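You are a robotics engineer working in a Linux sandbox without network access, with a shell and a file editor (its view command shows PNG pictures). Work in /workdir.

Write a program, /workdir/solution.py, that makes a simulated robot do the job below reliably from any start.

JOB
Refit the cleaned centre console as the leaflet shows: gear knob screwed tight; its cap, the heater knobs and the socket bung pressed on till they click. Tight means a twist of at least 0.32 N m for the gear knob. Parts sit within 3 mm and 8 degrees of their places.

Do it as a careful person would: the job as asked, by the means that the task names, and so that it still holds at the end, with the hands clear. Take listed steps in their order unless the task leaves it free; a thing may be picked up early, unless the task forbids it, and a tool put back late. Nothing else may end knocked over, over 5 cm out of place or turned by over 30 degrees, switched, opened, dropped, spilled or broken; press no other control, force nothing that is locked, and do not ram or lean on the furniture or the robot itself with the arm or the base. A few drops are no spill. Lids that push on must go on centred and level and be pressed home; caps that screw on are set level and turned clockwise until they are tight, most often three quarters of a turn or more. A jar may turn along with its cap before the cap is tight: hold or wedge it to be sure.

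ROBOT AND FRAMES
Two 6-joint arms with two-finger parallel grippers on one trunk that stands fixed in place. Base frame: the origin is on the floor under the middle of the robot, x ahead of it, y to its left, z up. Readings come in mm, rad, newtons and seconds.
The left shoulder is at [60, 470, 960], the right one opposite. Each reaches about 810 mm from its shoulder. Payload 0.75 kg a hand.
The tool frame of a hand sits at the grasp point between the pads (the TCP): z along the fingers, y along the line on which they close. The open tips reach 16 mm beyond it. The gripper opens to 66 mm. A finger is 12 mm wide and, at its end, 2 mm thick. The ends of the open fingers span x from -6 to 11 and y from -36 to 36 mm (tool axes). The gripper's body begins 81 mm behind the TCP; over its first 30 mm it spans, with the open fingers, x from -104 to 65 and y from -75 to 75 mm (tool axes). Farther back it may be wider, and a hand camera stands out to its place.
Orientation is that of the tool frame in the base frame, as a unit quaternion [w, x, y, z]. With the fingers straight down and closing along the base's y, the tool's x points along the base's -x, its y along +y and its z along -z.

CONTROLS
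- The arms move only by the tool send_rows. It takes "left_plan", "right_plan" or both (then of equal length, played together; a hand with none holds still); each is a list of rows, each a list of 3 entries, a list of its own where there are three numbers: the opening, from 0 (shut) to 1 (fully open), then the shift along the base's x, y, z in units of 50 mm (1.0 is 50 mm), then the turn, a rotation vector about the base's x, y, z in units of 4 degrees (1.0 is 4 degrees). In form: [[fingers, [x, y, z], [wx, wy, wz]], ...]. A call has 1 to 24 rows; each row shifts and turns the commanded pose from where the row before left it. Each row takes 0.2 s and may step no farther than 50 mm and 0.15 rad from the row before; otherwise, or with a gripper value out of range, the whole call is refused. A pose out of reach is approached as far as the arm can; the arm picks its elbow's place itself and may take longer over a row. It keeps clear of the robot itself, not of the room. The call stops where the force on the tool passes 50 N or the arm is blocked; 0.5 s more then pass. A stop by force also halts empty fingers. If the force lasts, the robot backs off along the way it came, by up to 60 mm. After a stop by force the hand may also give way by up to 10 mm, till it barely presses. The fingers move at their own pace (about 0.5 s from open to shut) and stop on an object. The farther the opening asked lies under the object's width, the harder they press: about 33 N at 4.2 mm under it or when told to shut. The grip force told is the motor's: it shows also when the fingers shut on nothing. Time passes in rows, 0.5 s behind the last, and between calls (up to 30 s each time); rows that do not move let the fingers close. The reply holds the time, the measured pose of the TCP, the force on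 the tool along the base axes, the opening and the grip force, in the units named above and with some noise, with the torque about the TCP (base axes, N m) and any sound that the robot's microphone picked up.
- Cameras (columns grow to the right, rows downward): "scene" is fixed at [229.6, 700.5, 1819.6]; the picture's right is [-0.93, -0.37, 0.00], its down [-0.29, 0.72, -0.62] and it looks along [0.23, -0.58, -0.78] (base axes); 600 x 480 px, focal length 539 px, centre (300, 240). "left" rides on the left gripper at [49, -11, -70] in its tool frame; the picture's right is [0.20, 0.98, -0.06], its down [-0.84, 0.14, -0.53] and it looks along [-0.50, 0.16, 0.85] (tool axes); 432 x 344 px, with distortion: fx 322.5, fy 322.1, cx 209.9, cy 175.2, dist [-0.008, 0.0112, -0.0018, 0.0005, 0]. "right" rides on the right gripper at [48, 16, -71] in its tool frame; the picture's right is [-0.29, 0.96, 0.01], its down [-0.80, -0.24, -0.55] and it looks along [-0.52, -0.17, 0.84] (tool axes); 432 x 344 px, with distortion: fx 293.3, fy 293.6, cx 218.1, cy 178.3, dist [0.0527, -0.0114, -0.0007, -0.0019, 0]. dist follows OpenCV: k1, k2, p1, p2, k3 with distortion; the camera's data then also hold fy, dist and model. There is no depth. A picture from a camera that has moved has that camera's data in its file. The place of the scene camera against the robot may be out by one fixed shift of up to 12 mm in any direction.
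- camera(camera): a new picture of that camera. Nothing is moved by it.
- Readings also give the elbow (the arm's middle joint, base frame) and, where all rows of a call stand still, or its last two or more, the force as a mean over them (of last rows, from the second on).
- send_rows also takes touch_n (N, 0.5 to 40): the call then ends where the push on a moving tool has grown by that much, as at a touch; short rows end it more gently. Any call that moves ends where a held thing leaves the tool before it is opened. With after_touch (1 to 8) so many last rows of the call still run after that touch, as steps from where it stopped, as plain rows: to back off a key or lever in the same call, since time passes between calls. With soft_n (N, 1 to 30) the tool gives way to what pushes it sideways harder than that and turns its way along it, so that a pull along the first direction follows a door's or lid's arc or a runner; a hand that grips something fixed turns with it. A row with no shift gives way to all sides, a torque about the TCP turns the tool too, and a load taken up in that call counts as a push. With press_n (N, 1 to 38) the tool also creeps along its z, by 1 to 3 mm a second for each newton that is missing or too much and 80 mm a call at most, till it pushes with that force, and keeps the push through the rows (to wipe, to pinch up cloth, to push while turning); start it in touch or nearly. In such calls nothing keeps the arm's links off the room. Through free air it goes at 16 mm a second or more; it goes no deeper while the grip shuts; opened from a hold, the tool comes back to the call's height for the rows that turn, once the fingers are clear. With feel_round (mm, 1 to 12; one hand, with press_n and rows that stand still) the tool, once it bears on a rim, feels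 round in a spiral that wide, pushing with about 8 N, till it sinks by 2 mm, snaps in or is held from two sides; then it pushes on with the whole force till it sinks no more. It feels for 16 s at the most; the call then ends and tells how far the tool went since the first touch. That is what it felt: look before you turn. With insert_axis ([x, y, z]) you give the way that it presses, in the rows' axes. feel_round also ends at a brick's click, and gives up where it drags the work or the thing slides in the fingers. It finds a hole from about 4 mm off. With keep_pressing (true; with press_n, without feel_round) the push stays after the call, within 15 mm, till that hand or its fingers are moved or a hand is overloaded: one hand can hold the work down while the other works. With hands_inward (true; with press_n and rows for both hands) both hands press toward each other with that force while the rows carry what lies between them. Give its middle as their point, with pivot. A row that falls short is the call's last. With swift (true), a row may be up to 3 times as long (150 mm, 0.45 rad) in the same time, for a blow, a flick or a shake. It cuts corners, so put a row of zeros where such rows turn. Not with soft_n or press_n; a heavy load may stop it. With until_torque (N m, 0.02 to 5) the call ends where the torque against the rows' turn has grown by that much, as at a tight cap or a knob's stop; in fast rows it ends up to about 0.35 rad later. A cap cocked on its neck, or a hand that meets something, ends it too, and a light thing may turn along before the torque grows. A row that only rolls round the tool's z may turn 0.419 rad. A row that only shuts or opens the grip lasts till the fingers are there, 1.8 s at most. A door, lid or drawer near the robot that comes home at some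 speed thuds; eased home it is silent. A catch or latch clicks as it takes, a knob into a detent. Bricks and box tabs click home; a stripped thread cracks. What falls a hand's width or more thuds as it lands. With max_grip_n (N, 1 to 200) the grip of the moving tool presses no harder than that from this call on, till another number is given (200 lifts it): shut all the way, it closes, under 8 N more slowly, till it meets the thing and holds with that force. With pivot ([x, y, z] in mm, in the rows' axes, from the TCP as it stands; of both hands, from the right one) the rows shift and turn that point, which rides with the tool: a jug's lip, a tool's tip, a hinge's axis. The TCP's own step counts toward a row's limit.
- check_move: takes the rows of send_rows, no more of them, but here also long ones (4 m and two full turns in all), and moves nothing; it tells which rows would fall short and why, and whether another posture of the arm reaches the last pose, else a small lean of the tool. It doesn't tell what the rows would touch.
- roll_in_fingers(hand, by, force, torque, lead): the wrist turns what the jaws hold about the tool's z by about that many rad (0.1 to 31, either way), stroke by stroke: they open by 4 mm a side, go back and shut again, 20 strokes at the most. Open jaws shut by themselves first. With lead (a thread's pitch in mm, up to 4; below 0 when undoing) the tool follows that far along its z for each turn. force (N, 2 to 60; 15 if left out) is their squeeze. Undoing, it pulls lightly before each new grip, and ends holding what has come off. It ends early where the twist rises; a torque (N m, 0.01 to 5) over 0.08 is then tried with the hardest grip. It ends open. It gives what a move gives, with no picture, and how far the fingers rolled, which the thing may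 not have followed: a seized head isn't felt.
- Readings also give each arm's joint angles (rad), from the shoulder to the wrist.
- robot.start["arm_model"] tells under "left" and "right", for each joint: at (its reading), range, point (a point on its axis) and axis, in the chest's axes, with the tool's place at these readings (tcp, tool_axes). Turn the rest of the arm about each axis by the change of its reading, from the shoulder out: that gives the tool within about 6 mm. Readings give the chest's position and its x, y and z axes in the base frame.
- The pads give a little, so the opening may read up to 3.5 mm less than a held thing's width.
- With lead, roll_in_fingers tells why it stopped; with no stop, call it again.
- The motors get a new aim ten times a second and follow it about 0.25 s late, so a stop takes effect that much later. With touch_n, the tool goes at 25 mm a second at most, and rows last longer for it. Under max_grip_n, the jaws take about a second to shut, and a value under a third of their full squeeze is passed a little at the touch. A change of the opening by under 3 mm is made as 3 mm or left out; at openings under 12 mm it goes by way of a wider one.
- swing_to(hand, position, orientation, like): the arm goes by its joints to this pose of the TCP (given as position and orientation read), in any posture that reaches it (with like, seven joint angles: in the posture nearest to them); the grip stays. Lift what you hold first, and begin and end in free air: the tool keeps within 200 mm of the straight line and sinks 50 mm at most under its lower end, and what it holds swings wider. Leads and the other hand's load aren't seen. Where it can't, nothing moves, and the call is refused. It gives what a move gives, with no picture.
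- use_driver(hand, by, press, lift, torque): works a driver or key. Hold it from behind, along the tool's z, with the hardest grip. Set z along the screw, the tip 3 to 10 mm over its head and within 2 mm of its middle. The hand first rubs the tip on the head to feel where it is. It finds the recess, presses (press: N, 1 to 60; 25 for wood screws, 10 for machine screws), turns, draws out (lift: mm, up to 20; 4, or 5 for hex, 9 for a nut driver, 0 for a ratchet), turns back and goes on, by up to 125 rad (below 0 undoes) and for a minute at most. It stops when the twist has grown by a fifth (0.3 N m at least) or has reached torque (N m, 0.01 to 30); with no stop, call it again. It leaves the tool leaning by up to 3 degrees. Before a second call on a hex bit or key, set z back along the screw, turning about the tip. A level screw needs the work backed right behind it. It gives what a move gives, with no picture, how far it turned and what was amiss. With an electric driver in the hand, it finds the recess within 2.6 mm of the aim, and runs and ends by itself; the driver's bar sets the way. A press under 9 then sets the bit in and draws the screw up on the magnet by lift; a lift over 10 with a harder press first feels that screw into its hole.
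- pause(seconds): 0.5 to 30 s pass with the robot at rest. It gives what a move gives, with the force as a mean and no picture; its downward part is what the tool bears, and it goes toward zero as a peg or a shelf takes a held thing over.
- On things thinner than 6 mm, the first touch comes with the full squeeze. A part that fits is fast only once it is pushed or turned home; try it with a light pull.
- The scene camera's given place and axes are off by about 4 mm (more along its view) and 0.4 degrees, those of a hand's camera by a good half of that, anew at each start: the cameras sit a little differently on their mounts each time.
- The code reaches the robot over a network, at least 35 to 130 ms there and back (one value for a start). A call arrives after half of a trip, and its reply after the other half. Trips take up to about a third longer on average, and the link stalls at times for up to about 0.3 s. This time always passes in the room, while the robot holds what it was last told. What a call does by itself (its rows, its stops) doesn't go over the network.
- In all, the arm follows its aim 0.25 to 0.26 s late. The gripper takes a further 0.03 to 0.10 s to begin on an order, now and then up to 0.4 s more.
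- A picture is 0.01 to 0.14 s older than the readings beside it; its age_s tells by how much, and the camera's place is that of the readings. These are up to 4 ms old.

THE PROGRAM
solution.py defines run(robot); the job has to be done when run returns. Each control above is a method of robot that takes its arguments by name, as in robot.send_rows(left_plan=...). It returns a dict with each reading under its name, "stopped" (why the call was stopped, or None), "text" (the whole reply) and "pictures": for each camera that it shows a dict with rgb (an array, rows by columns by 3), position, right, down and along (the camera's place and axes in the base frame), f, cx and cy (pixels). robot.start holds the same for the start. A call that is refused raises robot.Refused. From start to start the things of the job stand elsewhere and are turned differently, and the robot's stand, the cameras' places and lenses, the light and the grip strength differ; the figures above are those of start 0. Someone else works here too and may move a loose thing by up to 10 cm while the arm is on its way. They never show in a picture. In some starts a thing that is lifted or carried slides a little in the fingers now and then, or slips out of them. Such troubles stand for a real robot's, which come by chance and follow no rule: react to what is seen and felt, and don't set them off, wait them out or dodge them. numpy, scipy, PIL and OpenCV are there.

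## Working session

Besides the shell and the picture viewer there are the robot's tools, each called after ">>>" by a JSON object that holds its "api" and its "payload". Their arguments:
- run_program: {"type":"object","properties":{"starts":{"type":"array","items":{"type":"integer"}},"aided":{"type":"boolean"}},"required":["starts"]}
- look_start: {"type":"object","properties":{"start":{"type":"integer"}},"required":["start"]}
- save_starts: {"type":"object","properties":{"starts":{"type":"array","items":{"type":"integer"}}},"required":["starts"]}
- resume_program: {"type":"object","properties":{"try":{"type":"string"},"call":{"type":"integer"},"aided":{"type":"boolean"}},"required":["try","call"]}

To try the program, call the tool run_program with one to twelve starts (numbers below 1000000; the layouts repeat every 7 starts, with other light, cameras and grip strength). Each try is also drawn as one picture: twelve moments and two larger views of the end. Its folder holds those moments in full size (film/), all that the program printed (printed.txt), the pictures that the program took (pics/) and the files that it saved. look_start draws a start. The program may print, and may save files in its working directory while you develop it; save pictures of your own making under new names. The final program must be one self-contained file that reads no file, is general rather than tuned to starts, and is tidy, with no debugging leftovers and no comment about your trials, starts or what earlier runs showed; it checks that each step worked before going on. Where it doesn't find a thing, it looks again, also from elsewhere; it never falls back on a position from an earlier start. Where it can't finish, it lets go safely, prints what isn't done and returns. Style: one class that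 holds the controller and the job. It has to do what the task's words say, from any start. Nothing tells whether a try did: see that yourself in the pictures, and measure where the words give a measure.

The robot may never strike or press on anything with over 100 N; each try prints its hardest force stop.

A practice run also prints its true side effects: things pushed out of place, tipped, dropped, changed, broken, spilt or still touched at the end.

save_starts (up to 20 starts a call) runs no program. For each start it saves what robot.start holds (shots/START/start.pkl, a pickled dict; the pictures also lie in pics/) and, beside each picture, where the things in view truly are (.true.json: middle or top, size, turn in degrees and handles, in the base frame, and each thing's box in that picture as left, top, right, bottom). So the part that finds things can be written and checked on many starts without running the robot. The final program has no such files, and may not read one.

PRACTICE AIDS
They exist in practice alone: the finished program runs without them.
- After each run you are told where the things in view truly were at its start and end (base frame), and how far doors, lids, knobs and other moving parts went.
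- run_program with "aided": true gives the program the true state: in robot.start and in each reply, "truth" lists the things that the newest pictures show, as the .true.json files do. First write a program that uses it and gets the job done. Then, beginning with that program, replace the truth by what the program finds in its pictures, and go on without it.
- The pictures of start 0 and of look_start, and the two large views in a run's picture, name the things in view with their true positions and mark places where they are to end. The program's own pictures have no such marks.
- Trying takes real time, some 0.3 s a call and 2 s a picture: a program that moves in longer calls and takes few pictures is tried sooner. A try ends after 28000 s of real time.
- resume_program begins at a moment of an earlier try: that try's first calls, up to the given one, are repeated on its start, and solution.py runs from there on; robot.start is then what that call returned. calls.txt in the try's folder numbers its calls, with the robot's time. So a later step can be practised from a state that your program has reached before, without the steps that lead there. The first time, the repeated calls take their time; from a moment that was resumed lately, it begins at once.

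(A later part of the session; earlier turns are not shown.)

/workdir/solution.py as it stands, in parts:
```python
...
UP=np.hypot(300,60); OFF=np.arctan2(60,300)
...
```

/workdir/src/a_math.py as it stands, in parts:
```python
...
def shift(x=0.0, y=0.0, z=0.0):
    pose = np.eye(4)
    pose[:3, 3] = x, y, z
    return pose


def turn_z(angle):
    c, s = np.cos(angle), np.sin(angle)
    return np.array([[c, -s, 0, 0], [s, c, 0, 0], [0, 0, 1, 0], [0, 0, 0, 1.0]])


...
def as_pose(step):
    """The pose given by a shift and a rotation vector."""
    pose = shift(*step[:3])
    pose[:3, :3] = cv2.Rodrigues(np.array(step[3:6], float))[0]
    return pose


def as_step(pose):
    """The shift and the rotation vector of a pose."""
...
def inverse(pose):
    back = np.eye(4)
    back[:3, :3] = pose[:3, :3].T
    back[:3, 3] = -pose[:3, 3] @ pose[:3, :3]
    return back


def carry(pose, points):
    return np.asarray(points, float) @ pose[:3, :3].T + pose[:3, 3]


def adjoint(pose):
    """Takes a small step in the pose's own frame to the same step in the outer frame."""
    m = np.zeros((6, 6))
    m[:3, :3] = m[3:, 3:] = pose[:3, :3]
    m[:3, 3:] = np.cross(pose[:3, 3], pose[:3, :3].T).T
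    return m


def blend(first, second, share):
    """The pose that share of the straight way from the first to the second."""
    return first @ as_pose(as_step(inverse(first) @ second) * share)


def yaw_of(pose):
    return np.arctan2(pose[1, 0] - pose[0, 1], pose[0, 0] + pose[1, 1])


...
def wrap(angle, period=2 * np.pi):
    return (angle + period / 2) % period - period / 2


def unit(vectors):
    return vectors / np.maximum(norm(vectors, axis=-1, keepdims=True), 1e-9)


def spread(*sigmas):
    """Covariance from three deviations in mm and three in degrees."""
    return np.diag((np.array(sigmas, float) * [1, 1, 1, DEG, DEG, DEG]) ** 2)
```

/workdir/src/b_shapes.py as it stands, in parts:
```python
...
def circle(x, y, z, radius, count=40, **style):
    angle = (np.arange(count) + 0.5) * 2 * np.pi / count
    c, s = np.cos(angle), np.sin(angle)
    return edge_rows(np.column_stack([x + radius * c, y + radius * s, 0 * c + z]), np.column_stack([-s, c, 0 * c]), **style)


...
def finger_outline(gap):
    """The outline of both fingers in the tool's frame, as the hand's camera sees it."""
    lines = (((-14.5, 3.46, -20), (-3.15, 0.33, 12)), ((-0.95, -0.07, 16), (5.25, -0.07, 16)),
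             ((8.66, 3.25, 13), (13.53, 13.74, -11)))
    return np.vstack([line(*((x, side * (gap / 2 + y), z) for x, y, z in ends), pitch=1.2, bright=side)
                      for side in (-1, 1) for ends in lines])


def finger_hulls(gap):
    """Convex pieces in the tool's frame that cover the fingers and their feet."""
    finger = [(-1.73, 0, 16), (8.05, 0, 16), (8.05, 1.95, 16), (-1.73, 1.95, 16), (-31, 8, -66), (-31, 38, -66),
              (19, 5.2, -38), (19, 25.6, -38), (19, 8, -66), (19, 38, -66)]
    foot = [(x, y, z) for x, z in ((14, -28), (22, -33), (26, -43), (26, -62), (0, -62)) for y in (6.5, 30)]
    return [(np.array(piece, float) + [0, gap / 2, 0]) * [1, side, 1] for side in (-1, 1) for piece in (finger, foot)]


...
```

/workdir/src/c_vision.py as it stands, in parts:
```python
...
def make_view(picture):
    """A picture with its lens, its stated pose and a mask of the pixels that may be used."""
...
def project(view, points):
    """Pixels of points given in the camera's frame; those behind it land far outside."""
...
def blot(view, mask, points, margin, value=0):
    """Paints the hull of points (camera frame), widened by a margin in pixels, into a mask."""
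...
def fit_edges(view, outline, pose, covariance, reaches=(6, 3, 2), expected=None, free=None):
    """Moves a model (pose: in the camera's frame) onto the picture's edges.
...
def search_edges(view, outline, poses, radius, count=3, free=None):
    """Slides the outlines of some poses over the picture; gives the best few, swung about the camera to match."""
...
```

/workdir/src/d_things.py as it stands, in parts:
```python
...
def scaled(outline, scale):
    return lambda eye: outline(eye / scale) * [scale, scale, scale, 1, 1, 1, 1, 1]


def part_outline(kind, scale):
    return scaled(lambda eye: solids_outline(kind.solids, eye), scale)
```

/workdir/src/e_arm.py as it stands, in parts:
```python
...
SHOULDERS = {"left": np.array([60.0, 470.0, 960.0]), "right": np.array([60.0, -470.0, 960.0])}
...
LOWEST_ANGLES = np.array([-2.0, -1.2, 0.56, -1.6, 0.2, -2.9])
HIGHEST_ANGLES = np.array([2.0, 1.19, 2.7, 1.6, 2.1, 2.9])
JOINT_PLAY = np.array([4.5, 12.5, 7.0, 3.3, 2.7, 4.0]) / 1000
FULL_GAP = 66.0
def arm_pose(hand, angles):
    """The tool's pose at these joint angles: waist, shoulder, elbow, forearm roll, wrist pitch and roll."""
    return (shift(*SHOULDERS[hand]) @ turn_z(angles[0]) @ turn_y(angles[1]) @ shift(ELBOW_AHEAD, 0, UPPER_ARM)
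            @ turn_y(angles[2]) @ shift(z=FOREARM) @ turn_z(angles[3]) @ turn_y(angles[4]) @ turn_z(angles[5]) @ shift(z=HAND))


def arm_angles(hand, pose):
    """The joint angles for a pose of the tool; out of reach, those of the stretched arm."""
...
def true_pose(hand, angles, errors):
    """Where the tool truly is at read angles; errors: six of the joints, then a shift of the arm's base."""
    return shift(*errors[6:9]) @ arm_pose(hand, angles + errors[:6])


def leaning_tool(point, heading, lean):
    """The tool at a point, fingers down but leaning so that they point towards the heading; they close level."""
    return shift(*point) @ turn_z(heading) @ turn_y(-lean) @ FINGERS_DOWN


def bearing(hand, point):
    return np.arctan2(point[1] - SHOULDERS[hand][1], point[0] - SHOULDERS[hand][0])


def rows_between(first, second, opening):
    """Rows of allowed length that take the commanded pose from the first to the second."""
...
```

View /workdir/tmp/m.png

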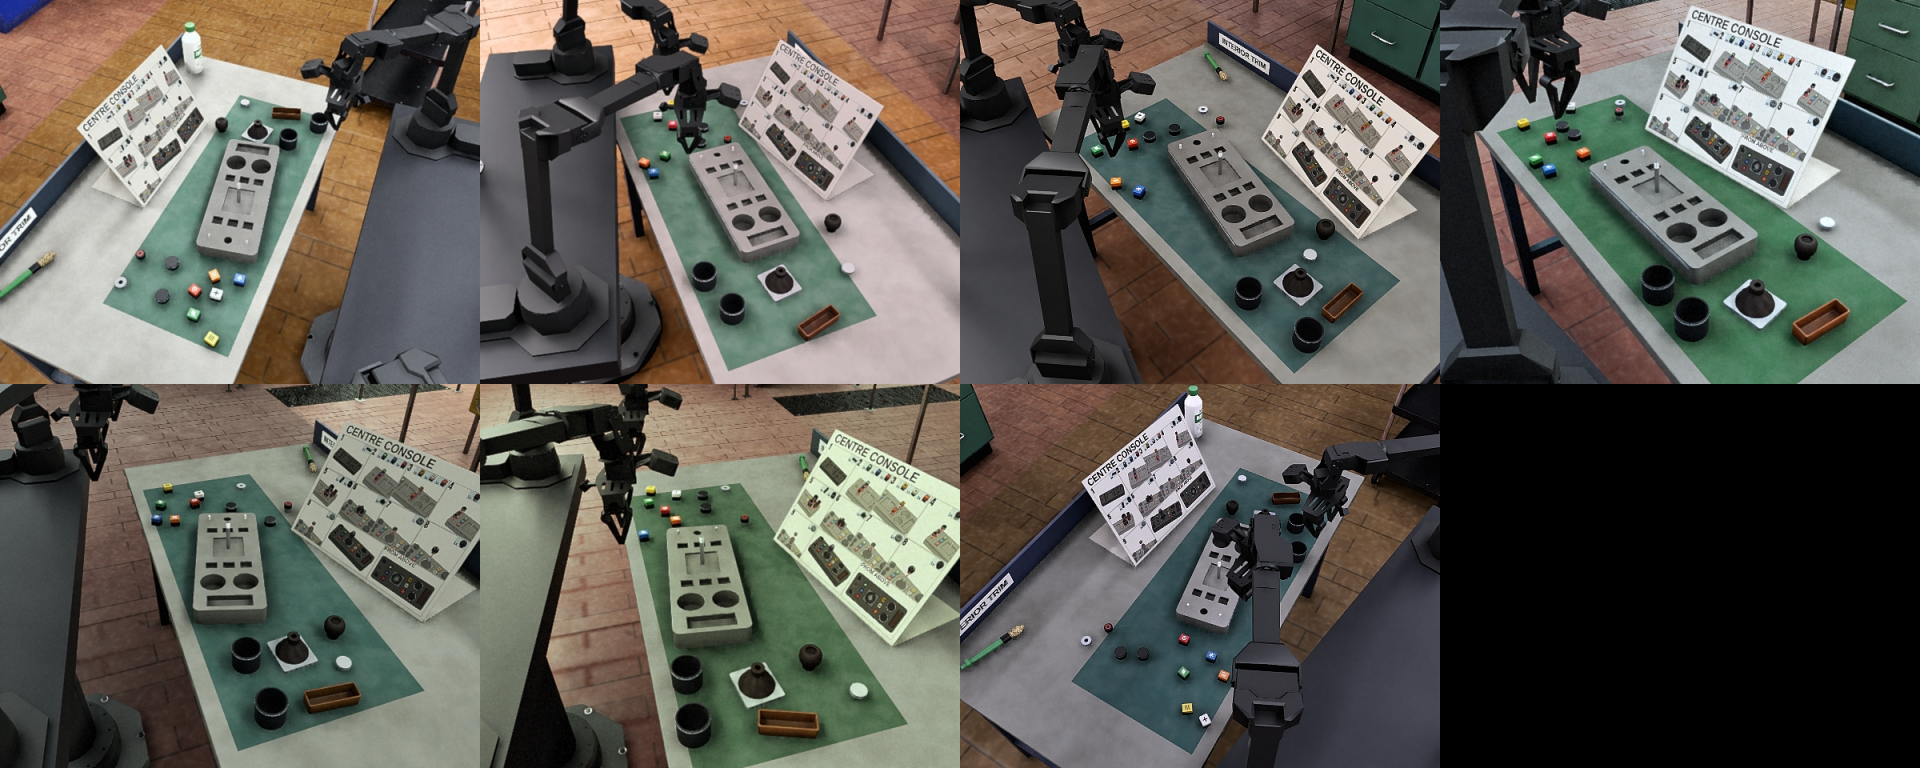

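```bash
cd /workdir; cat >> src/e_arm.py <<'E'
def gripper_balls(gap):
    """Balls (middle and radius, in the tool's frame) that stand for the fingers, the camera and the gripper's body."""
    back = np.array([0, 4, 9, 15, 22, 30, 40, 52, 66, 82.0])
    fingers = [np.column_stack([x, side * (gap / 2 + y), 16 - back, 0 * back]) for side in (-1, 1)
               for x in (-1.8 - 0.36 * back, np.minimum(8.1 + 0.21 * back, 26)) for y in (0.1 * back, 2 + 0.44 * back)]
    camera = [(x, y, -73, 10) for x in (40, 55) for y in (-24, -8, 8, 24)]
    body = [(x, y, z, 12) for x in np.linspace(-93, 54, 10) for y in np.linspace(-64, 64, 9) for z in (-92, -112, -132)
            if z == -92 or x in (-93, 54) or abs(y) == 64]
    return np.vstack(fingers + [camera, body])


def block(pose, half, top, corner=0.0):
    """An upright obstacle: a rounded rectangle up to a height."""
    return np.array([*pose[:2, 3], yaw_of(pose), half[0] - corner, half[1] - corner, corner, top])


def block_distances(blocks, points):
    """How far each point is from the nearest block."""
    x, y, yaw, half_x, half_y, corner, top = np.array(blocks).T[:, :, None]
    dx, dy = points[:, 0] - x, points[:, 1] - y
    along = np.abs(dx * np.cos(yaw) + dy * np.sin(yaw)) - half_x
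    across = np.abs(dy * np.cos(yaw) - dx * np.sin(yaw)) - half_y
    aside = np.hypot(np.maximum(along, 0), np.maximum(across, 0)) + np.minimum(np.maximum(along, across), 0) - corner
    above = points[:, 2] - top
    return (np.hypot(np.maximum(aside, 0), np.maximum(above, 0)) + np.minimum(np.maximum(aside, above), 0)).min(0)


# ---------------------------------------------------------------- self-calibration
# The estimate holds, for each arm, nine errors (see true_pose) and six of its camera's mount, then
# the console's x, y, z and yaw and the scale of all things.

ARM_ERRORS = {"left": slice(0, 9), "right": slice(15, 24)}
MOUNT_ERRORS = {"left": slice(9, 15), "right": slice(24, 30)}
ARM_DOUBT = [0.8 * DEG, 0.45 * DEG, 0.45 * DEG, 3 * DEG, 2 * DEG, 3.5 * DEG, 5, 5, 4, 2.5, 2.5, 2.5] + [0.25 * DEG] * 3
FIRST_DOUBT = np.array(2 * ARM_DOUBT + [25, 25, 25, 3 * DEG, 0.06])


def console_pose(estimate):
    return shift(*estimate[30:33]) @ turn_z(estimate[33])


def foreseen(sighting, estimate):
    """The pose in which a hand's camera should see its fingers or the console, at the size it was sought."""
    camera = as_pose(estimate[MOUNT_ERRORS[sighting.hand]]) @ sighting.mount
    if sighting.angles is None:
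        return inverse(camera)
    pose = inverse(true_pose(sighting.hand, sighting.angles, estimate[ARM_ERRORS[sighting.hand]]) @ camera) @ console_pose(estimate)
    pose[:3, 3] *= sighting.scale / estimate[34]
    return pose


def linearised(sighting, estimate):
    """How far a sighting is from what is foreseen, and how the latter follows the estimate."""
    back = inverse(foreseen(sighting, estimate))
    jacobian = np.zeros((6, len(estimate)))
    for index in np.r_[ARM_ERRORS[sighting.hand], MOUNT_ERRORS[sighting.hand], 30:35]:
        nudged = estimate.copy()
        nudged[index] += 1e-5
        jacobian[:, index] = as_step(back @ foreseen(sighting, nudged)) / 1e-5
    return as_step(back @ sighting.pose), jacobian


def updated(estimate, doubt, sighting, about):
    """One step of a Kalman filter, linearised about a given estimate."""
    miss, jacobian = linearised(sighting, about)
    doubt = doubt + np.diag([0] * 30 + [1, 1, 0, 1 / 150, 0]) ** 2 * sighting.slide ** 2
    gain = np.linalg.solve(jacobian @ doubt @ jacobian.T + sighting.noise, jacobian @ doubt).T
    keep = np.eye(len(estimate)) - gain @ jacobian
    return estimate + gain @ (miss - jacobian @ (estimate - about)), keep @ doubt @ keep.T + gain @ sighting.noise @ gain.T


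E
cat > src/k_control.py <<'E'
# ---------------------------------------------------------------- the controller and the job

class ConsoleFitter:
    """Drives both arms and refits the console."""

    def __init__(self, robot):
        self.robot = robot
        self.readings = dict(robot.start)
        self.first_estimate = np.array([0.0] * 30 + [0, 0, 0, 0, 1])
        self.estimate, self.doubt = self.first_estimate.copy(), np.diag(FIRST_DOUBT ** 2)
        self.sightings = []
        self.parts = []
        self.fixtures = []
        self.arms = {}
        for hand in SHOULDERS:
            mount = inverse(self.read_pose(hand)) @ make_view(robot.start["pictures"][hand]).stated
            self.arms[hand] = Record(command=self.read_pose(hand), lead=np.zeros(6), heading=np.zeros(6), gap=FULL_GAP,
                                     mount=mount, part=None, hold=None, parked=False)

    # ------------------------------------------------------------ what is known

    @property
    def scale(self):
        return self.estimate[34]

    @property
    def table(self):
        return self.estimate[32] - CONSOLE_HEIGHT * self.scale

    def on_console(self, x=0.0, y=0.0, z=0.0):
        return console_pose(self.estimate) @ shift(x * self.scale, y * self.scale, z * self.scale)

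    def read_pose(self, hand):
        pose = shift(*self.readings[hand + "_position"])
        pose[:3, :3] = Rotation.from_quat(np.roll(self.readings[hand + "_orientation"], -1)).as_matrix()
        return pose

    def angles(self, hand):
        return arm_angles(hand, self.read_pose(hand))

    def gap(self, hand):
        return self.readings[hand + "_finger_gap"]

    def tool(self, hand, angles=None):
        """The tool's true pose, now or at these read angles."""
        return true_pose(hand, self.angles(hand) if angles is None else angles, self.estimate[ARM_ERRORS[hand]])

    def angles_for(self, hand, pose):
        """The angles that are read when the tool truly is at this pose."""
        errors = self.estimate[ARM_ERRORS[hand]]
        return arm_angles(hand, shift(*-errors[6:]) @ pose) - errors[:6]

    def mount(self, hand):
        return as_pose(self.estimate[MOUNT_ERRORS[hand]]) @ self.arms[hand].mount

    def reaches(self, hand, pose):
        angles = self.angles_for(hand, pose)
        return bool(np.all((angles > LOWEST_ANGLES) & (angles < HIGHEST_ANGLES)))

    def skin(self, part, pose=None):
        return carry(part.pose if pose is None else pose, part.kind.skin * self.scale)

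    def obstacles(self, ignored=()):
        """Blocks for everything that stands on the table."""
        lever = self.on_console(LEVER_X, 0, LEVER_TOP)
        blocks = self.fixtures + [block(self.on_console(), CONSOLE_HALF * self.scale, self.estimate[32], 12),
                                  block(lever, (6, 6), lever[2, 3], 6)]
        for y in (-SPINDLE_Y, SPINDLE_Y):
            spindle = self.on_console(HEATER_X, y, SPINDLE_TOP)
            blocks.append(block(spindle, (4, 4), spindle[2, 3], 4))
        ignored = [*ignored, *(arm.part for arm in self.arms.values())]
        for part in self.parts:
            if not any(part is other for other in ignored):
                half = part.kind.half * self.scale
                blocks.append(block(part.pose, half, self.skin(part)[:, 2].max(), half[0] * part.kind.round))
        return blocks

    def room(self, pose, balls, blocks):
        """The least distance of balls that ride on the tool from the blocks."""
        return (block_distances(blocks, carry(pose, balls[:, :3])) - balls[:, 3]).min()

    # ------------------------------------------------------------ moving

    def send(self, hand, commands, **options):
        """Takes the commanded pose through these poses; tells whether all rows ran."""
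        arm, rows = self.arms[hand], []
        for command in commands:
            rows += rows_between(arm.command, command, arm.gap / FULL_GAP)
            arm.command = command
        arm.parked = False
        for first in range(0, len(rows), 24):
            reply = self.robot.send_rows(**{hand + "_plan": rows[first:first + 24]}, **options)
            self.readings.update(reply)
            if reply["stopped"] or "out of reach" in reply["text"]:
                arm.command, arm.lead, arm.heading = self.read_pose(hand), np.zeros(6), np.zeros(6)
                return False
        return True

    def follow(self, hand, path, learn=0.7, **options):
        """Goes through joint angles, leading each joint by its friction and by the sag learnt so far."""
        arm, commands = self.arms[hand], []
        start = last = self.angles(hand)
        for angles in path:
            moves = np.abs(angles - last) > 0.0006
            arm.heading = np.where(moves, np.sign(angles - last), arm.heading)
            last = np.where(moves, angles, last)
            commands.append(arm_pose(hand, angles + arm.lead + JOINT_PLAY * arm.heading))
        done = self.send(hand, commands, **options)
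        if done:
            arm.lead = np.clip(arm.lead + learn * (path[-1] - self.angles(hand)) * (last != start), -0.06, 0.06)
        return done

    def glide(self, hand, goal, pace=10.0, **options):
        """Goes straight to a pose, by so many mm a row."""
        start = self.tool(hand)
        step = as_step(inverse(start) @ goal)
        count = int(max(norm(step[:3]), 200 * norm(step[3:])) / pace) + 1
        return self.follow(hand, [self.angles_for(hand, blend(start, goal, (n + 1) / count)) for n in range(count)], **options)

    def settle(self, hand, goal, within=0.6, tries=6):
        """Corrects the tool's place till it reads right."""
        for _ in range(tries):
            miss = as_step(inverse(self.tool(hand)) @ goal)
            if norm(goal[:3, :3] @ miss[:3] * [1, 1, 0.5]) < within and norm(miss[3:]) < within * DEG:
                return True
            if not self.glide(hand, goal):
                break
        return False

    def raised(self, hand, pose, height):
        """The pose lifted to a height, and drawn towards the shoulder as far as the arm's reach needs."""
        pose = shift(z=max(height - pose[2, 3], 0)) @ pose
        inward = shift(*3 * unit((SHOULDERS[hand] - pose[:3, 3])[:2]))
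        for _ in range(80):
            if self.angles_for(hand, pose)[2] > LOWEST_ANGLES[2] - 0.03:
                break
            pose = inward @ pose
        return pose

    def travel(self, hand, goal):
        """Goes to a pose by the lowest way that keeps well clear of everything."""
        for other, arm in self.arms.items():
            if other != hand and not arm.parked:
                self.park(other)
        return self.hop(hand, goal)

    def hop(self, hand, goal):
        arm, start = self.arms[hand], self.tool(hand)
        balls = gripper_balls(max(arm.gap, self.gap(hand)))
        if arm.part:
            balls = np.vstack([balls, np.pad(self.skin(arm.part, arm.hold), ((0, 0), (0, 1)))])
        blocks = self.obstacles() + [block(np.eye(4), (2000, 2000), self.table)]
        ends = [(pose[:3, 3], self.room(pose, balls, blocks) - 4) for pose in (start, goal)]
        for height in min(start[2, 3], goal[2, 3]) + np.arange(0, 226, 25):
            stops = [self.angles_for(hand, pose) for pose in
                     (start, self.raised(hand, start, height), self.raised(hand, goal, height), goal)]
            path = []
            for first, second in zip(stops, stops[1:]):
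                step = as_step(inverse(self.tool(hand, first)) @ self.tool(hand, second))
                count = int(max(norm(step[:3]) / 28, norm(step[3:]) / 0.1) + 1.5)
                path += [first + (second - first) * np.sin(np.pi / 2 * (n + 1) / count) ** 2 for n in range(count)]
            if all(self.room(pose, balls, blocks) > min(25, *(room + 0.15 * norm(pose[:3, 3] - end) for end, room in ends))
                   for pose in (self.tool(hand, angles) for angles in path)):
                break
        return self.follow(hand, path, learn=0.5)

    def park(self, hand):
        """Takes an arm out of the other's way and out of the scene camera's view."""
        point = SHOULDERS[hand] * [1, 1.2, 1] + [250, 0, 70]
        self.hop(hand, leaning_tool(point, 0, 0))
        self.arms[hand].parked = True

    def set_gap(self, hand, gap, **options):
        arm = self.arms[hand]
        arm.gap = float(np.clip(gap, 0, FULL_GAP))
        self.send(hand, [arm.command] * 3, **options)

E
cat > src/l_look.py <<'E'
    # ------------------------------------------------------------ looking

    def look(self, hand):
        """A picture from a hand's camera, placed in the room, with the fingers masked."""
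        view = make_view(self.robot.camera(camera=hand)["pictures"][hand])
        view.hand, view.angles, view.gap = hand, self.angles(hand), self.gap(hand)
        view.pose = self.tool(hand) @ self.mount(hand)
        if not self.arms[hand].part and sum(s.hand == hand and s.angles is None for s in self.sightings) < 6:
            self.sight_fingers(view)
        for hull in finger_hulls(view.gap):
            blot(view, view.free, carry(inverse(self.mount(hand)), hull), 4)
        return view

    def hidden(self, view, ignored=None, margin=4):
        """The view's mask less the known parts."""
        free = view.free.copy()
        for part in self.parts:
            if part is not ignored:
                blot(view, free, carry(inverse(view.pose), self.skin(part)), margin)
        return free

    def learn(self, view, sighting):
        """Takes a sighting into the estimate; while there are few, all are gone through anew."""
        self.sightings.append(sighting)
        if sum(s.hand == view.hand for s in self.sightings) > 12:
            self.estimate, self.doubt = updated(self.estimate, self.doubt, sighting, self.estimate)
        else:
            for _ in range(2):
                about, self.estimate, self.doubt = self.estimate, self.first_estimate, np.diag(FIRST_DOUBT ** 2)
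                for earlier in self.sightings:
                    self.estimate, self.doubt = updated(self.estimate, self.doubt, earlier, about)
        view.pose = self.tool(view.hand, view.angles) @ self.mount(view.hand)

    def sight_fingers(self, view):
        """Measures where the camera sits from the outline of the fingers."""
        edges, expected = finger_outline(view.gap), inverse(self.mount(view.hand))
        fit = best_fit(view, lambda eye: edges, [expected], spread(3, 3, 3, 0.3, 0.3, 0.3), 24)
        if fit.support > 0.6:
            noise = np.linalg.inv(fit.info + np.linalg.inv(spread(9, 9, 9, 1, 1, 1))) + spread(0.15, 0.15, 0.3, 0.1, 0.1, 0.1)
            self.learn(view, Record(hand=view.hand, angles=None, mount=self.arms[view.hand].mount, pose=fit.pose,
                                    noise=noise, slide=0))

    def sight_console(self, view):
        """Measures the console in a hand's picture, which calibrates that arm; tells whether it was seen."""
        expected = inverse(view.pose) @ self.on_console()
        sighting = Record(hand=view.hand, angles=view.angles, mount=self.arms[view.hand].mount, pose=expected,
                          scale=self.scale, slide=0.05)
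        from_tool = adjoint(inverse(self.mount(view.hand) @ expected))
        flex = from_tool @ spread(0.3, 0.3, 0.3, 0.12, 0.12, 0.12) @ from_tool.T
        jacobian = linearised(sighting, self.estimate)[1]
        doubt = jacobian @ self.doubt @ jacobian.T + flex
        outline, free = scaled(console_outline, self.scale), self.hidden(view)
        loose = 9 * doubt + spread(3, 3, 3, 1, 1, 1)
        fit = fit_edges(view, outline, expected, loose, free=free)
        if fit.support < 0.7:
            poses = [turn_z(roll * DEG) @ shift(z=depth) @ expected for roll in (0, -4, 4, -8, 8) for depth in (0, -12, 12, -25, 25)]
            fit = max(fit, best_fit(view, outline, poses, loose + spread(9, 9, 0, 0, 0, 3), 80, 5, free), key=lambda f: f.count)
        if fit.support < 0.55 or fit.count < 50:
            return False
        sighting.pose, sighting.noise = fit.pose, np.linalg.inv(fit.info + np.linalg.inv(100 * loose)) + flex
        miss = as_step(inverse(expected) @ fit.pose)
        if miss @ np.linalg.solve(doubt + sighting.noise, miss) > 25:
            sighting.slide = 5.0
        self.learn(view, sighting)
        return True

E
cat >> src/c_vision.py <<'E'
def best_fit(view, outline, poses, covariance, radius, count=2, free=None):
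    """The best fit within a radius (pixels) of some poses, of which the first is the expected one."""
    starts = search_edges(view, outline, poses, radius, count, free) or poses[:1]
    return max((fit_edges(view, outline, start, covariance, (8, 5, 3, 2), poses[0], free) for start in starts),
               key=lambda fit: fit.count * fit.support)


E
cat > dev/build.py <<'E'
import sys,glob
src=''.join(open(f).read() for f in sorted(glob.glob('/workdir/src/[a-z]_*.py')))
for extra in sys.argv[1:]: src+='\n\n'+open(extra).read()
compile(src,'solution.py','exec')
open('/workdir/solution.py','w').write(src)
E
cat > dev/dbg.py <<'E'
import pickle, time, traceback
np.set_printoptions(precision=2, suppress=True, linewidth=200)
class Tap:
    """records all calls for replay"""
    def __init__(s, robot): s.r = robot; s.start = robot.start; s.Refused = robot.Refused; s.log = [('start', {}, robot.start)]; s.npic = 0
    def __getattr__(s, name):
        def call(**kw):
            rep = getattr(s.r, name)(**kw); s.log.append((name, kw, rep)); s.npic += name == 'camera'
            extra = {k: v for k, v in rep.items() if k not in s.start and k != 'truth'}
            if name != 'camera' and (rep['stopped'] or [k for k in extra if 'mean' not in k]): print('   !', len(s.log) - 1, rep['stopped'], extra)
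            return rep
        return call
    def save(s): pickle.dump(s.log, open('log.pkl', 'wb'))
def overlay(view, fits, name, scale=2):
    im = np.ascontiguousarray(cv2.resize((255 * (view.rgb / 255) ** .7).astype('u1'), None, fx=scale, fy=scale, interpolation=cv2.INTER_CUBIC))
    for f in fits:
        if not f.count: continue
        for u, c in zip(project(view, carry(f.pose, f.edges[:, :3])), f.on_edge):
            cv2.circle(im, tuple(np.int32(((u + .5) * scale - .5) * 16).tolist()), 20, (0, 255, 0) if c > .5 else (255, 0, 0), -1, 16, 4)
    cv2.imwrite(name + '.jpg', im[::-1, ::-1, ::-1])
def st6(T): return as_step(T) / [1, 1, 1, DEG, DEG, DEG]
E
cat > dev/x1.py <<'E'
def setup(J, robot, hands=('left', 'right')):
    c = robot.start['truth'][0]; k = c['size'][0] / 400
    true = np.array([*c['centre'][:2], c['foot_top_z'][0] + 45 * k, c['yaw'] * DEG, k])
    J.first_estimate[30:] = true + [8, -8, 10, .02, -.02]; J.estimate = J.first_estimate.copy()
    for h in hands:
        sg = 1 if h == 'left' else -1
        for x, up, turn, lean, gap in ((-130, 130, 0, 0, 66), (-150, 60, 50, 0, 44), (-150, 60, -50, 0, 66), (-90, 60, 0, 25, 34)):
            p = J.on_console(sg * x, 0, 0)[:3, 3]; hd = bearing(h, p) + turn * DEG
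            for ln in range(lean, 50, 2):
                T = leaning_tool(p + UP * up, hd, ln * DEG); C = T @ J.mount(h); d = C[:3, :3] @ [0, -.1, 1]
                T[:3, 3] += p - (C[:3, 3] + d * (p[2] - C[2, 3]) / d[2])
                if J.reaches(h, T): break
            J.arms[h].gap = gap; J.travel(h, T); e = st6(inverse(T) @ J.tool(h)); t = time.time(); v = J.look(h); ok = J.sight_console(v)
            print(h, ln, 'arrive', e, ok, (J.estimate[30:] - true) * [1, 1, 1, 57, 100], J.estimate[ARM_ERRORS[h]][:6] / DEG, J.estimate[MOUNT_ERRORS[h]][:3], round(time.time() - t, 1))
    names = {'gear gaiter': GAITER, 'gaiter collar': COLLAR}
    for t in robot.start['truth'][1:]:
        kind = names.get(t['name']) or [q for q in KINDS if q.name in t['name']][0]
        J.parts.append(Record(kind=kind, name=t['name'], pose=shift(*t['centre'][:2], J.table) @ turn_z(t['yaw'] * DEG)))
def measure(J, h, part, r=40):
    v = J.look(h); f = best_fit(v, part_outline(part.kind, J.scale), [inverse(v.pose) @ part.pose], spread(8, 8, 2, .4, .4, 0.01 if part.kind.round else 5), r)
    print('  measure', part.name, st6(inverse(part.pose) @ v.pose @ f.pose), 'sup %.2f seen %.2f' % (f.support, f.seen)); overlay(v, [f], 'p%03d' % J.robot.npic)
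    if f.support > .5: part.pose = v.pose @ f.pose
    return f.support > .5
def inhand(J, h, console=False):
    arm = J.arms[h]; part = arm.part; v = J.look(h); M = J.mount(h)
    A = adjoint(inverse(arm.hold) @ shift(3, 0, 10)); cov = A @ spread(2, .5, 2, 1, 4, 1) @ A.T
    f = best_fit(v, part_outline(part.kind, J.scale), [inverse(M) @ arm.hold], cov, 12)
    print('  inhand', st6(inverse(arm.hold) @ M @ f.pose), 'sup %.2f seen %.2f' % (f.support, f.seen), 'sd', np.sqrt(np.diag(np.linalg.inv(f.info + np.linalg.inv(cov)))) / [1, 1, 1, DEG, DEG, DEG], 'gap', J.gap(h))
    overlay(v, [f], 'p%03d' % J.robot.npic)
    if f.support > .4: arm.hold = M @ f.pose
    part.pose = J.tool(h) @ arm.hold
    if console:
        b = inverse(J.on_console()) @ J.tool(h); ok = J.sight_console(v); print('  console', ok, (inverse(J.on_console()) @ J.tool(h) - b)[:3, 3], J.sightings[-1].slide)
def grasp_pose(J, kind, pose, heading, lean):
    return leaning_tool(pose[:3, 3] + UP * (kind.tips * J.scale + 5 * np.sin(lean)), heading, lean) @ shift(-3, 0, -16)
def pick(J, h, part, heading, lean, width):
    arm = J.arms[h]; arm.gap = 66
    for _ in range(2):
        J.travel(h, grasp_pose(J, part.kind, part.pose, heading(part), lean) @ shift(z=-55))
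        if measure(J, h, part): break
        t = min((t for t in J.robot.camera(camera='scene')['truth'] if t['name'] == part.name), key=lambda t: norm(t['centre'][:2] - part.pose[:2, 3]))
        part.pose = shift(*t['centre'][:2], J.table) @ turn_z(t['yaw'] * DEG); J.travel(h, J.raised(h, J.tool(h), J.table + 130))
    arm.gap = min(66, width * J.scale + 16); G = grasp_pose(J, part.kind, part.pose, heading(part), lean)
    for d in (25, 20, 8, 3, 0):
        J.glide(h, G @ shift(z=-d)); print('   pick', d, (J.tool(h) - G @ shift(z=-d))[:3, 3], J.readings[h + '_force'])
    J.settle(h, G); J.set_gap(h, 0); print('  gap', J.gap(h), width * J.scale, J.readings[h + '_grip_force'], (J.tool(h) - G)[:3, 3])
    arm.part, arm.hold = part, inverse(J.tool(h)) @ part.pose
    J.glide(h, J.raised(h, J.tool(h), G[2, 3] + 30)); inhand(J, h)
def place(J, h, at, turn, deeper=3):
    arm = J.arms[h]; part = arm.part; e = part.kind.entry * J.scale
    seat = lambda: J.on_console(*at) @ turn_z(turn); goal = lambda z: shift(z=z) @ seat() @ inverse(arm.hold)
    J.travel(h, goal(e + 25)); J.glide(h, goal(e + 15)); inhand(J, h, True)
    for z in [e + 10, e + 7, e + 4, e + 2, *np.arange(e - 1, -deeper - .1, -3)]:
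        J.glide(h, goal(z), learn=.7 * (z > e)); print('   place %.1f' % z, st6(inverse(shift(z=z) @ seat()) @ J.tool(h) @ arm.hold), J.readings[h + '_force'])
    inhand(J, h)
    J.set_gap(h, J.gap(h) + 10); arm.part = None; part.pose = seat()
    J.glide(h, J.tool(h) @ shift(z=-45)); J.set_gap(h, 66); measure(J, h, part, 15)
def run(robot):
    robot = Tap(robot); J = ConsoleFitter(robot)
    try: main(J, robot)
    except Exception: traceback.print_exc(file=__import__('sys').stdout)
    robot.save()
E
cat > dev/x2.py <<'E'
def main(J, robot):
    setup(J, robot, ('right', 'left'))
    for part, (x, y), lean in zip(J.parts[:3], SWITCH_HOLES, (35, 25, 15)):
        pick(J, 'left', part, lambda p: wrap(yaw_of(p.pose) + 90 * DEG, np.pi), lean * DEG, 22)
        place(J, 'left', (x, y, -14), 0)
E
python dev/build.py dev/dbg.py dev/x1.py dev/x2.py
```

```text
(no output)
```

>>> {"api": "run_program", "payload": {"starts": [1], "aided": true}}

```text
start 1: the program ran to its end; ended at 164 s after 121 calls; force stops 1, the hardest at 50 N; side effects: none; picture: runs/010_start1/film.png
truly, at the start (base frame, mm): centre console middle [504.0, -127.0, 789.0], turned -76.0 degrees; red switch middle [351.0, 226.0, 743.0], turned -100.0 degrees; blue switch middle [277.0, 12.0, 743.0], turned -88.0 degrees; yellow switch middle [360.0, 342.0, 743.0], turned -91.0 degrees; orange switch middle [253.0, 59.0, 743.0], turned -126.0 degrees; green switch middle [316.0, 84.0, 743.0], turned -124.0 degrees; white switch middle [307.0, 281.0, 743.0], turned -97.0 degrees; cup liner middle [373.0, -375.0, 754.0], turned -84.0 degrees; cup liner middle [423.0, -473.0, 754.0], turned -51.0 degrees; coin holder middle [608.0, -531.0, 744.0], turned -64.0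 degrees; gear gaiter middle [548.0, -406.0, 757.0], turned -70.0 degrees; gaiter collar middle [599.0, 325.0, 735.0], turned -51.0 degrees; gear knob middle [723.0, -258.0, 753.0], turned -103.0 degrees; knob cap middle [722.0, -393.0, 738.0], turned -93.0 degrees; heater knob middle [429.0, 133.0, 740.0], turned -87.0 degrees; heater knob middle [446.0, 207.0, 740.0], turned -114.0 degrees
truly, at the end (base frame, mm): centre console middle [504.0, -127.0, 789.0], turned -76.0 degrees; red switch middle [509.0, -4.0, 788.0], turned -79.0 degrees; yellow switch middle [360.0, 342.0, 743.0], turned -91.0 degrees; orange switch middle [253.0, 59.0, 743.0], turned -126.0 degrees; green switch middle [316.0, 84.0, 743.0], turned -124.0 degrees; white switch middle [307.0, 281.0, 743.0], turned -97.0 degrees; cup liner middle [373.0, -375.0, 754.0], turned -84.0 degrees; cup liner middle [423.0, -473.0, 754.0], turned -51.0 degrees; coin holder middle [608.0, -531.0, 744.0], turned -64.0 degrees; gear gaiter middle [548.0, -406.0, 757.0], turned -70.0 degrees; gaiter collar middle [599.0, 325.0, 735.0], turned -51.0 degrees; gear knob middle [723.0, -258.0, 753.0], turned -103.0 degrees; knob cap middle [722.0, -393.0, 738.0], turned -93.0 degrees; heater knob middle [429.0, 133.0, 740.0], turned -87.0 degrees; socket bung middle [510.0, 122.0, 745.0], turned -72.0 degrees; leaflet middle [734.0, 68.0, 860.0], turned -64.0 degrees
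  0.26] [3.8, -7.0, 0.0]
   ! 108 None {"left joints allow a turn about the tool's z of": [4.189, -1.745], 'stops so far': '1, the hardest at 50 N'}
   place 20.8 [-8.46 -3.88 -2.64 -0.56  1.56 -0.81] [11.4, -17.5, -3.5]
   ! 109 None {"left joints allow a turn about the tool's z of": [4.189, -1.745], 'stops so far': '1, the hardest at 50 N'}
   place 17.8 [-8.94 -0.74  5.36 -0.14  1.32 -0.33] [6.2, -10.3, -1.3]
   ! 110 None {"left joints allow a turn about the tool's z of": [4.189, -1.745], 'stops so far': '1, the hardest at 50 N'}
   place 15.8 [-6.42 -1.82 14.21 -0.34  0.75 -0.18] [-7.4, 11.1, 1.1]
   ! 111 None {"left joints allow a turn about the tool's z of": [4.189, -1.745], 'stops so far': '1, the hardest at 50 N'}
   place 12.8 [-5.06 -0.12 17.34 -0.02  0.47 -0.18] [0.2, 1.1, 2.9]
   ! 112 None {"left joints allow a turn about the tool's z of": [4.189, -1.745], 'stops so far': '1, the hardest at 50 N'}
   place 9.8 [-0.6   0.08 20.47 -0.02 -0.47 -0.16] [-0.2, 1.8, 3.7]
   ! 113 None {"left joints allow a turn about the tool's z of": [4.189, -1.745], 'stops so far': '1, the hardest at 50 N'}
   place 6.8 [-10.11  -1.95  -4.53  -0.4    1.81  -0.37] [11.5, -16.1, -2.4]
   ! 114 None {"left joints allow a turn about the tool's z of": [4.189, -1.745], 'stops so far': '1, the hardest at 50 N'}
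   place 3.8 [-7.   -3.53  8.18 -0.36  1.22 -0.35] [-4.6, 9.0, 0.8]
   ! 115 None {"left joints allow a turn about the tool's z of": [4.189, -1.745], 'stops so far': '1, the hardest at 50 N'}
   place 0.8 [-4.84 -3.44 10.08 -0.43  0.66 -0.48] [-10.1, 15.4, 0.7]
   ! 116 None {"left joints allow a turn about the tool's z of": [4.189, -1.745], 'stops so far': '1, the hardest at 50 N'}
   place -2.2 [-5.63 -2.59  6.68 -0.26  1.   -0.57] [0.0, -0.8, 0.4]
  inhand [ 2.84  2.45 -3.52  1.74 -2.01 -0.04] sup 0.15 seen 0.90 sd [0.58 1.35 1.5  2.53 0.77 1.01] gap 0.0
   ! 118 None {'left_mean force': [4.19, -7.06, 0.14], 'right_mean force': [-1.19, -0.14, -0.1], "left joints allow a turn about the tool's z of": [4.189, -1.745], 'stops so far': '1, the hardest at 50 N'}
   ! 119 None {"left joints allow a turn about the tool's z of": [4.189, -1.745], 'stops so far': '1, the hardest at 50 N'}
   ! 120 None {'left_mean force': [-1.96, 4.39, 0.76], 'right_mean force': [-1.24, 0.07, -0.08], "left joints allow a turn about the tool's z of": [4.189, -1.745], 'stops so far': '1, the hardest at 50 N'}
  measure yellow switch [ 4.11 -5.56 -0.22  0.    0.   -0.14] sup 0.91 seen 0.13
```

```bash
cd /workdir; grep -v '! .* None' runs/010_start1/printed.txt | cut -c1-260 | head -70; grep '!' runs/010_start1/printed.txt | grep -o "['\"][a-z][^:]*['\"]:" | sort | uniq -c
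```

```text
right 0 arrive [ 4.86  1.18  5.73 -0.97  0.73  0.02] True [-1.38 -0.63  6.07  2.12 -2.85] [-0.19 -0.12 -0.12  2.25 -2.18  1.57] [ 0.99 -2.57  0.71] 1.6
right 0 arrive [ 1.58  0.52  3.09 -1.71  0.26  0.11] True [ 2.18  3.83  1.96  1.34 -0.25] [-0.14 -0.22 -0.13  2.25 -2.24  2.34] [ 1.11 -2.53  0.51] 0.5
right 0 arrive [ 1.15 -0.83  1.14  0.26 -1.29 -0.56] True [ 3.25  3.8   1.64  1.19 -0.35] [-0.13 -0.2  -0.07  2.21 -2.46  2.57] [ 1.09 -2.55  0.55] 0.8
right 25 arrive [-1.35  0.6  -0.36 -0.72 -0.18  0.36] True [ 4.83  4.67  0.08  0.5  -0.38] [-0.08 -0.08  0.04  2.25 -2.73  3.29] [ 1.07 -2.55  0.6 ] 0.5
left 0 arrive [ 1.59  0.54  8.5   0.23  0.52 -0.2 ] True [ 3.23  9.04 -0.1   0.75 -0.35] [-0.32  0.11  0.07  3.74  1.89  0.2 ] [-0.1  -0.53 -0.83] 1.3
left 0 arrive [ 2.3   1.78  5.28 -0.56 -0.56  0.18] True [ 3.49  8.92 -0.45  0.72 -0.2 ] [-0.33  0.13  0.05  3.79  1.89  0.11] [ 0.01 -0.57 -1.06] 0.7
left 0 arrive [-1.34 -1.63  6.03  2.    0.24 -0.21] True [ 4.04  8.52 -0.82  0.61 -0.38] [-0.24  0.23 -0.    3.86  1.73  0.3 ] [-0.   -0.57 -0.99] 0.8
left 25 arrive [-2.19 -0.36 -1.93  0.53 -0.76  0.78] True [ 4.45  8.5  -0.92  0.52 -0.37] [-0.16  0.24 -0.    3.86  1.72  0.5 ] [-0.03 -0.55 -0.89] 0.7
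  measure red switch [-6.18 -2.09  0.15 -0.   -0.01  1.12] sup 0.82 seen 0.48
   pick 25 [-3.29 -0.69  0.89] [-3.5, 3.9, 4.9]
   pick 20 [-0.8   0.32  0.23] [-4.1, 3.5, 4.1]
   pick 8 [ 0.17  0.09 -0.98] [-4.2, 4.5, 4.5]
   pick 3 [-0.21  0.01  0.01] [-4.7, 5.1, 3.6]
   pick 0 [-0.03 -0.85 -0.77] [-4.4, 3.2, 5.1]
  gap 20.5 21.589036035016743 32.0 [ 1.3  -0.62  1.99]
  inhand [ 0.22  1.26  1.05 -0.34 -0.07 -0.06] sup 0.81 seen 0.69 sd [0.17 0.74 0.34 0.78 0.63 0.69] gap 20.5
   ! 37 stopped in row 2 (left hand): the force on the tool passed its limit at 50 N (the readings are from after the stop); the commanded pose is now the measured one {"left joints allow a turn about the tool's z of": [4.363, -1.745], 'stops so far': '1, the 
  inhand [0.01 0.11 0.07 0.42 0.06 0.05] sup 0.79 seen 0.67 sd [0.17 0.73 0.34 0.78 0.63 0.7 ] gap 20.5
  console True [-1.58 -0.56 -0.1 ] 0.05
   place 23.7 [ 5.5  -0.26 27.37  0.78 -2.45 -1.24] [-27.4, 40.1, 11.3]
   place 20.7 [-8.45 -7.11  2.14 -1.19  1.28 -1.27] [8.8, -11.5, -2.1]
   place 17.7 [-11.19  -8.09  -2.16  -1.32   2.7   -2.57] [13.0, -17.8, -3.8]
   place 15.7 [-8.59 -7.38  7.36 -1.07  1.79 -2.48] [5.1, -9.4, -1.0]
   place 12.7 [-8.34 -7.61  9.94 -1.08  1.69 -2.53] [-13.6, 18.6, 1.8]
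   place 9.7 [-7.19 -7.11 11.59 -1.1   1.65 -2.77] [-8.4, 10.5, 2.6]
   place 6.7 [-7.   -7.17 13.29 -1.1   1.62 -2.66] [-6.5, 8.5, 3.2]
   place 3.7 [-8.12 -6.79  9.63 -0.83  1.8  -2.66] [6.1, -8.1, 1.1]
   place 0.7 [-9.55 -6.7  12.65 -0.92  2.07 -2.71] [-12.5, 18.2, 3.4]
   place -2.3 [-8.94 -6.17 15.67 -0.79  1.83 -2.4 ] [-12.3, 17.3, 4.0]
  inhand [ 0.   -0.32 -0.07 -1.31  0.02 -0.1 ] sup 0.69 seen 0.69 sd [0.29 0.88 0.38 0.82 0.68 0.78] gap 20.5
  measure red switch [ 0.28  7.07  0.68  0.   -0.01 -0.07] sup 0.47 seen 0.61
  measure blue switch [-3.84  4.02 -0.07 -0.    0.    0.96] sup 0.83 seen 0.33
   pick 25 [-1.1   0.79 16.15] [-1.1, -2.1, 3.1]
   pick 20 [ 0.43 -3.02 17.04] [-3.9, 9.4, 3.0]
   pick 8 [ 2.49 -6.02 19.5 ] [-3.9, 9.5, 2.9]
   pick 3 [ 3.42 -6.71 21.79] [-1.2, 8.0, 3.5]
   pick 0 [ 3.35 -8.47 23.48] [-0.6, 5.4, 3.7]
  gap 0.0 21.631370694600154 25.2 [ 1.21 -4.73 16.04]
  inhand [-0.08 -3.04 -1.31 -1.92  0.1  -0.08] sup 0.20 seen 0.76 sd [0.7  2.11 1.48 3.54 0.91 0.95] gap 0.0
  inhand [-0.16  4.25  1.59  2.91  0.16  0.05] sup 0.26 seen 0.79 sd [0.45 1.58 1.22 3.11 0.82 0.93] gap 0.0
  console True [-0.4  -0.39 -0.08] 0.05
   place 23.8 [-7.11 -2.43 11.56 -0.3   1.01 -1.26] [-3.7, 4.8, 0.6]
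   place 20.8 [-7.49 -2.72 13.6  -0.3   1.18 -1.48] [-3.3, 5.3, 2.5]
   place 17.8 [-7.5  -2.82 11.91 -0.4   1.31 -1.47] [-10.8, 16.6, 1.5]
   place 15.8 [-6.62 -2.9  11.28 -0.4   1.26 -1.74] [5.0, -8.7, 0.8]
   place 12.8 [-7.4  -2.53 10.85 -0.37  1.42 -1.48] [4.2, -4.3, 1.3]
   place 9.8 [-9.11 -4.11  2.23 -0.65  1.77 -1.41] [11.8, -16.5, -2.7]
   place 6.8 [-8.78 -4.15  2.8  -0.66  1.67 -1.47] [11.3, -15.8, -3.0]
   place 3.8 [-7.36 -3.27 14.03 -0.47  1.16 -0.9 ] [-12.1, 16.7, 0.3]
   place 0.8 [-9.24 -3.82  5.47 -0.52  1.74 -1.37] [-0.7, 2.0, -1.2]
   place -2.2 [-9.84 -3.63  7.57 -0.52  1.71 -1.29] [-9.0, 13.7, -0.6]
  inhand [ 0.03 -0.76 -0.47 -0.45 -0.03  0.03] sup 0.14 seen 0.77 sd [0.68 1.9  1.29 3.48 0.93 0.97] gap 0.0
  measure blue switch [ 1.33 -0.02 -0.02 -0.    0.   -0.32] sup 0.57 seen 0.18
  measure yellow switch [-5.29 -0.6   0.08  0.   -0.03  0.88] sup 0.76 seen 0.49
   pick 25 [ -6.72 -10.21  29.34] [-2.6, -0.3, 2.9]
   pick 20 [  0.33 -17.31  32.14] [-1.6, 3.0, 3.8]
   pick 8 [ -0.29 -19.48  32.82] [-2.1, 1.5, 1.5]
   pick 3 [ -0.47 -20.01  31.98] [-1.6, 2.0, 3.3]
   pick 0 [ -0.75 -23.47  32.67] [1.6, 1.9, 3.8]
  gap 0.0 21.639151321983636 25.0 [ -3.2  -17.84  32.  ]
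  inhand [-1.06  1.11  2.5   0.31  0.69 -0.09] sup 0.14 seen 0.89 sd [0.73 1.12 1.2  2.26 0.84 1.02] gap 0.0
  inhand [ 2.33 -0.26 -3.23 -0.32 -1.62 -0.48] sup 0.16 seen 0.93 sd [0.61 1.33 1.48 2.51 0.78 1.01] gap 0.0
  console True [-0.75 -0.53  0.53] 0.05
   place 23.8 [-7.29 -2.73 10.96 -0.09  0.87  0.26] [3.8, -7.0, 0.0]
   place 20.8 [-8.46 -3.88 -2.64 -0.56  1.56 -0.81] [11.4, -17.5, -3.5]
   place 17.8 [-8.94 -0.74  5.36 -0.14  1.32 -0.33] [6.2, -10.3, -1.3]
   place 15.8 [-6.42 -1.82 14.21 -0.34  0.75 -0.18] [-7.4, 11.1, 1.1]
   place 12.8 [-5.06 -0.12 17.34 -0.02  0.47 -0.18] [0.2, 1.1, 2.9]
   place 9.8 [-0.6   0.08 20.47 -0.02 -0.47 -0.16] [-0.2, 1.8, 3.7]
   place 6.8 [-10.11  -1.95  -4.53  -0.4    1.81  -0.37] [11.5, -16.1, -2.4]
     93 "left joints allow a turn about the tool's z of":
      5 "right joints allow a turn about the tool's z of":
     10 'left_mean force':
     10 'right_mean force':
      1 'stopped in row 2 (left hand)':
     72 'stops so far':
```

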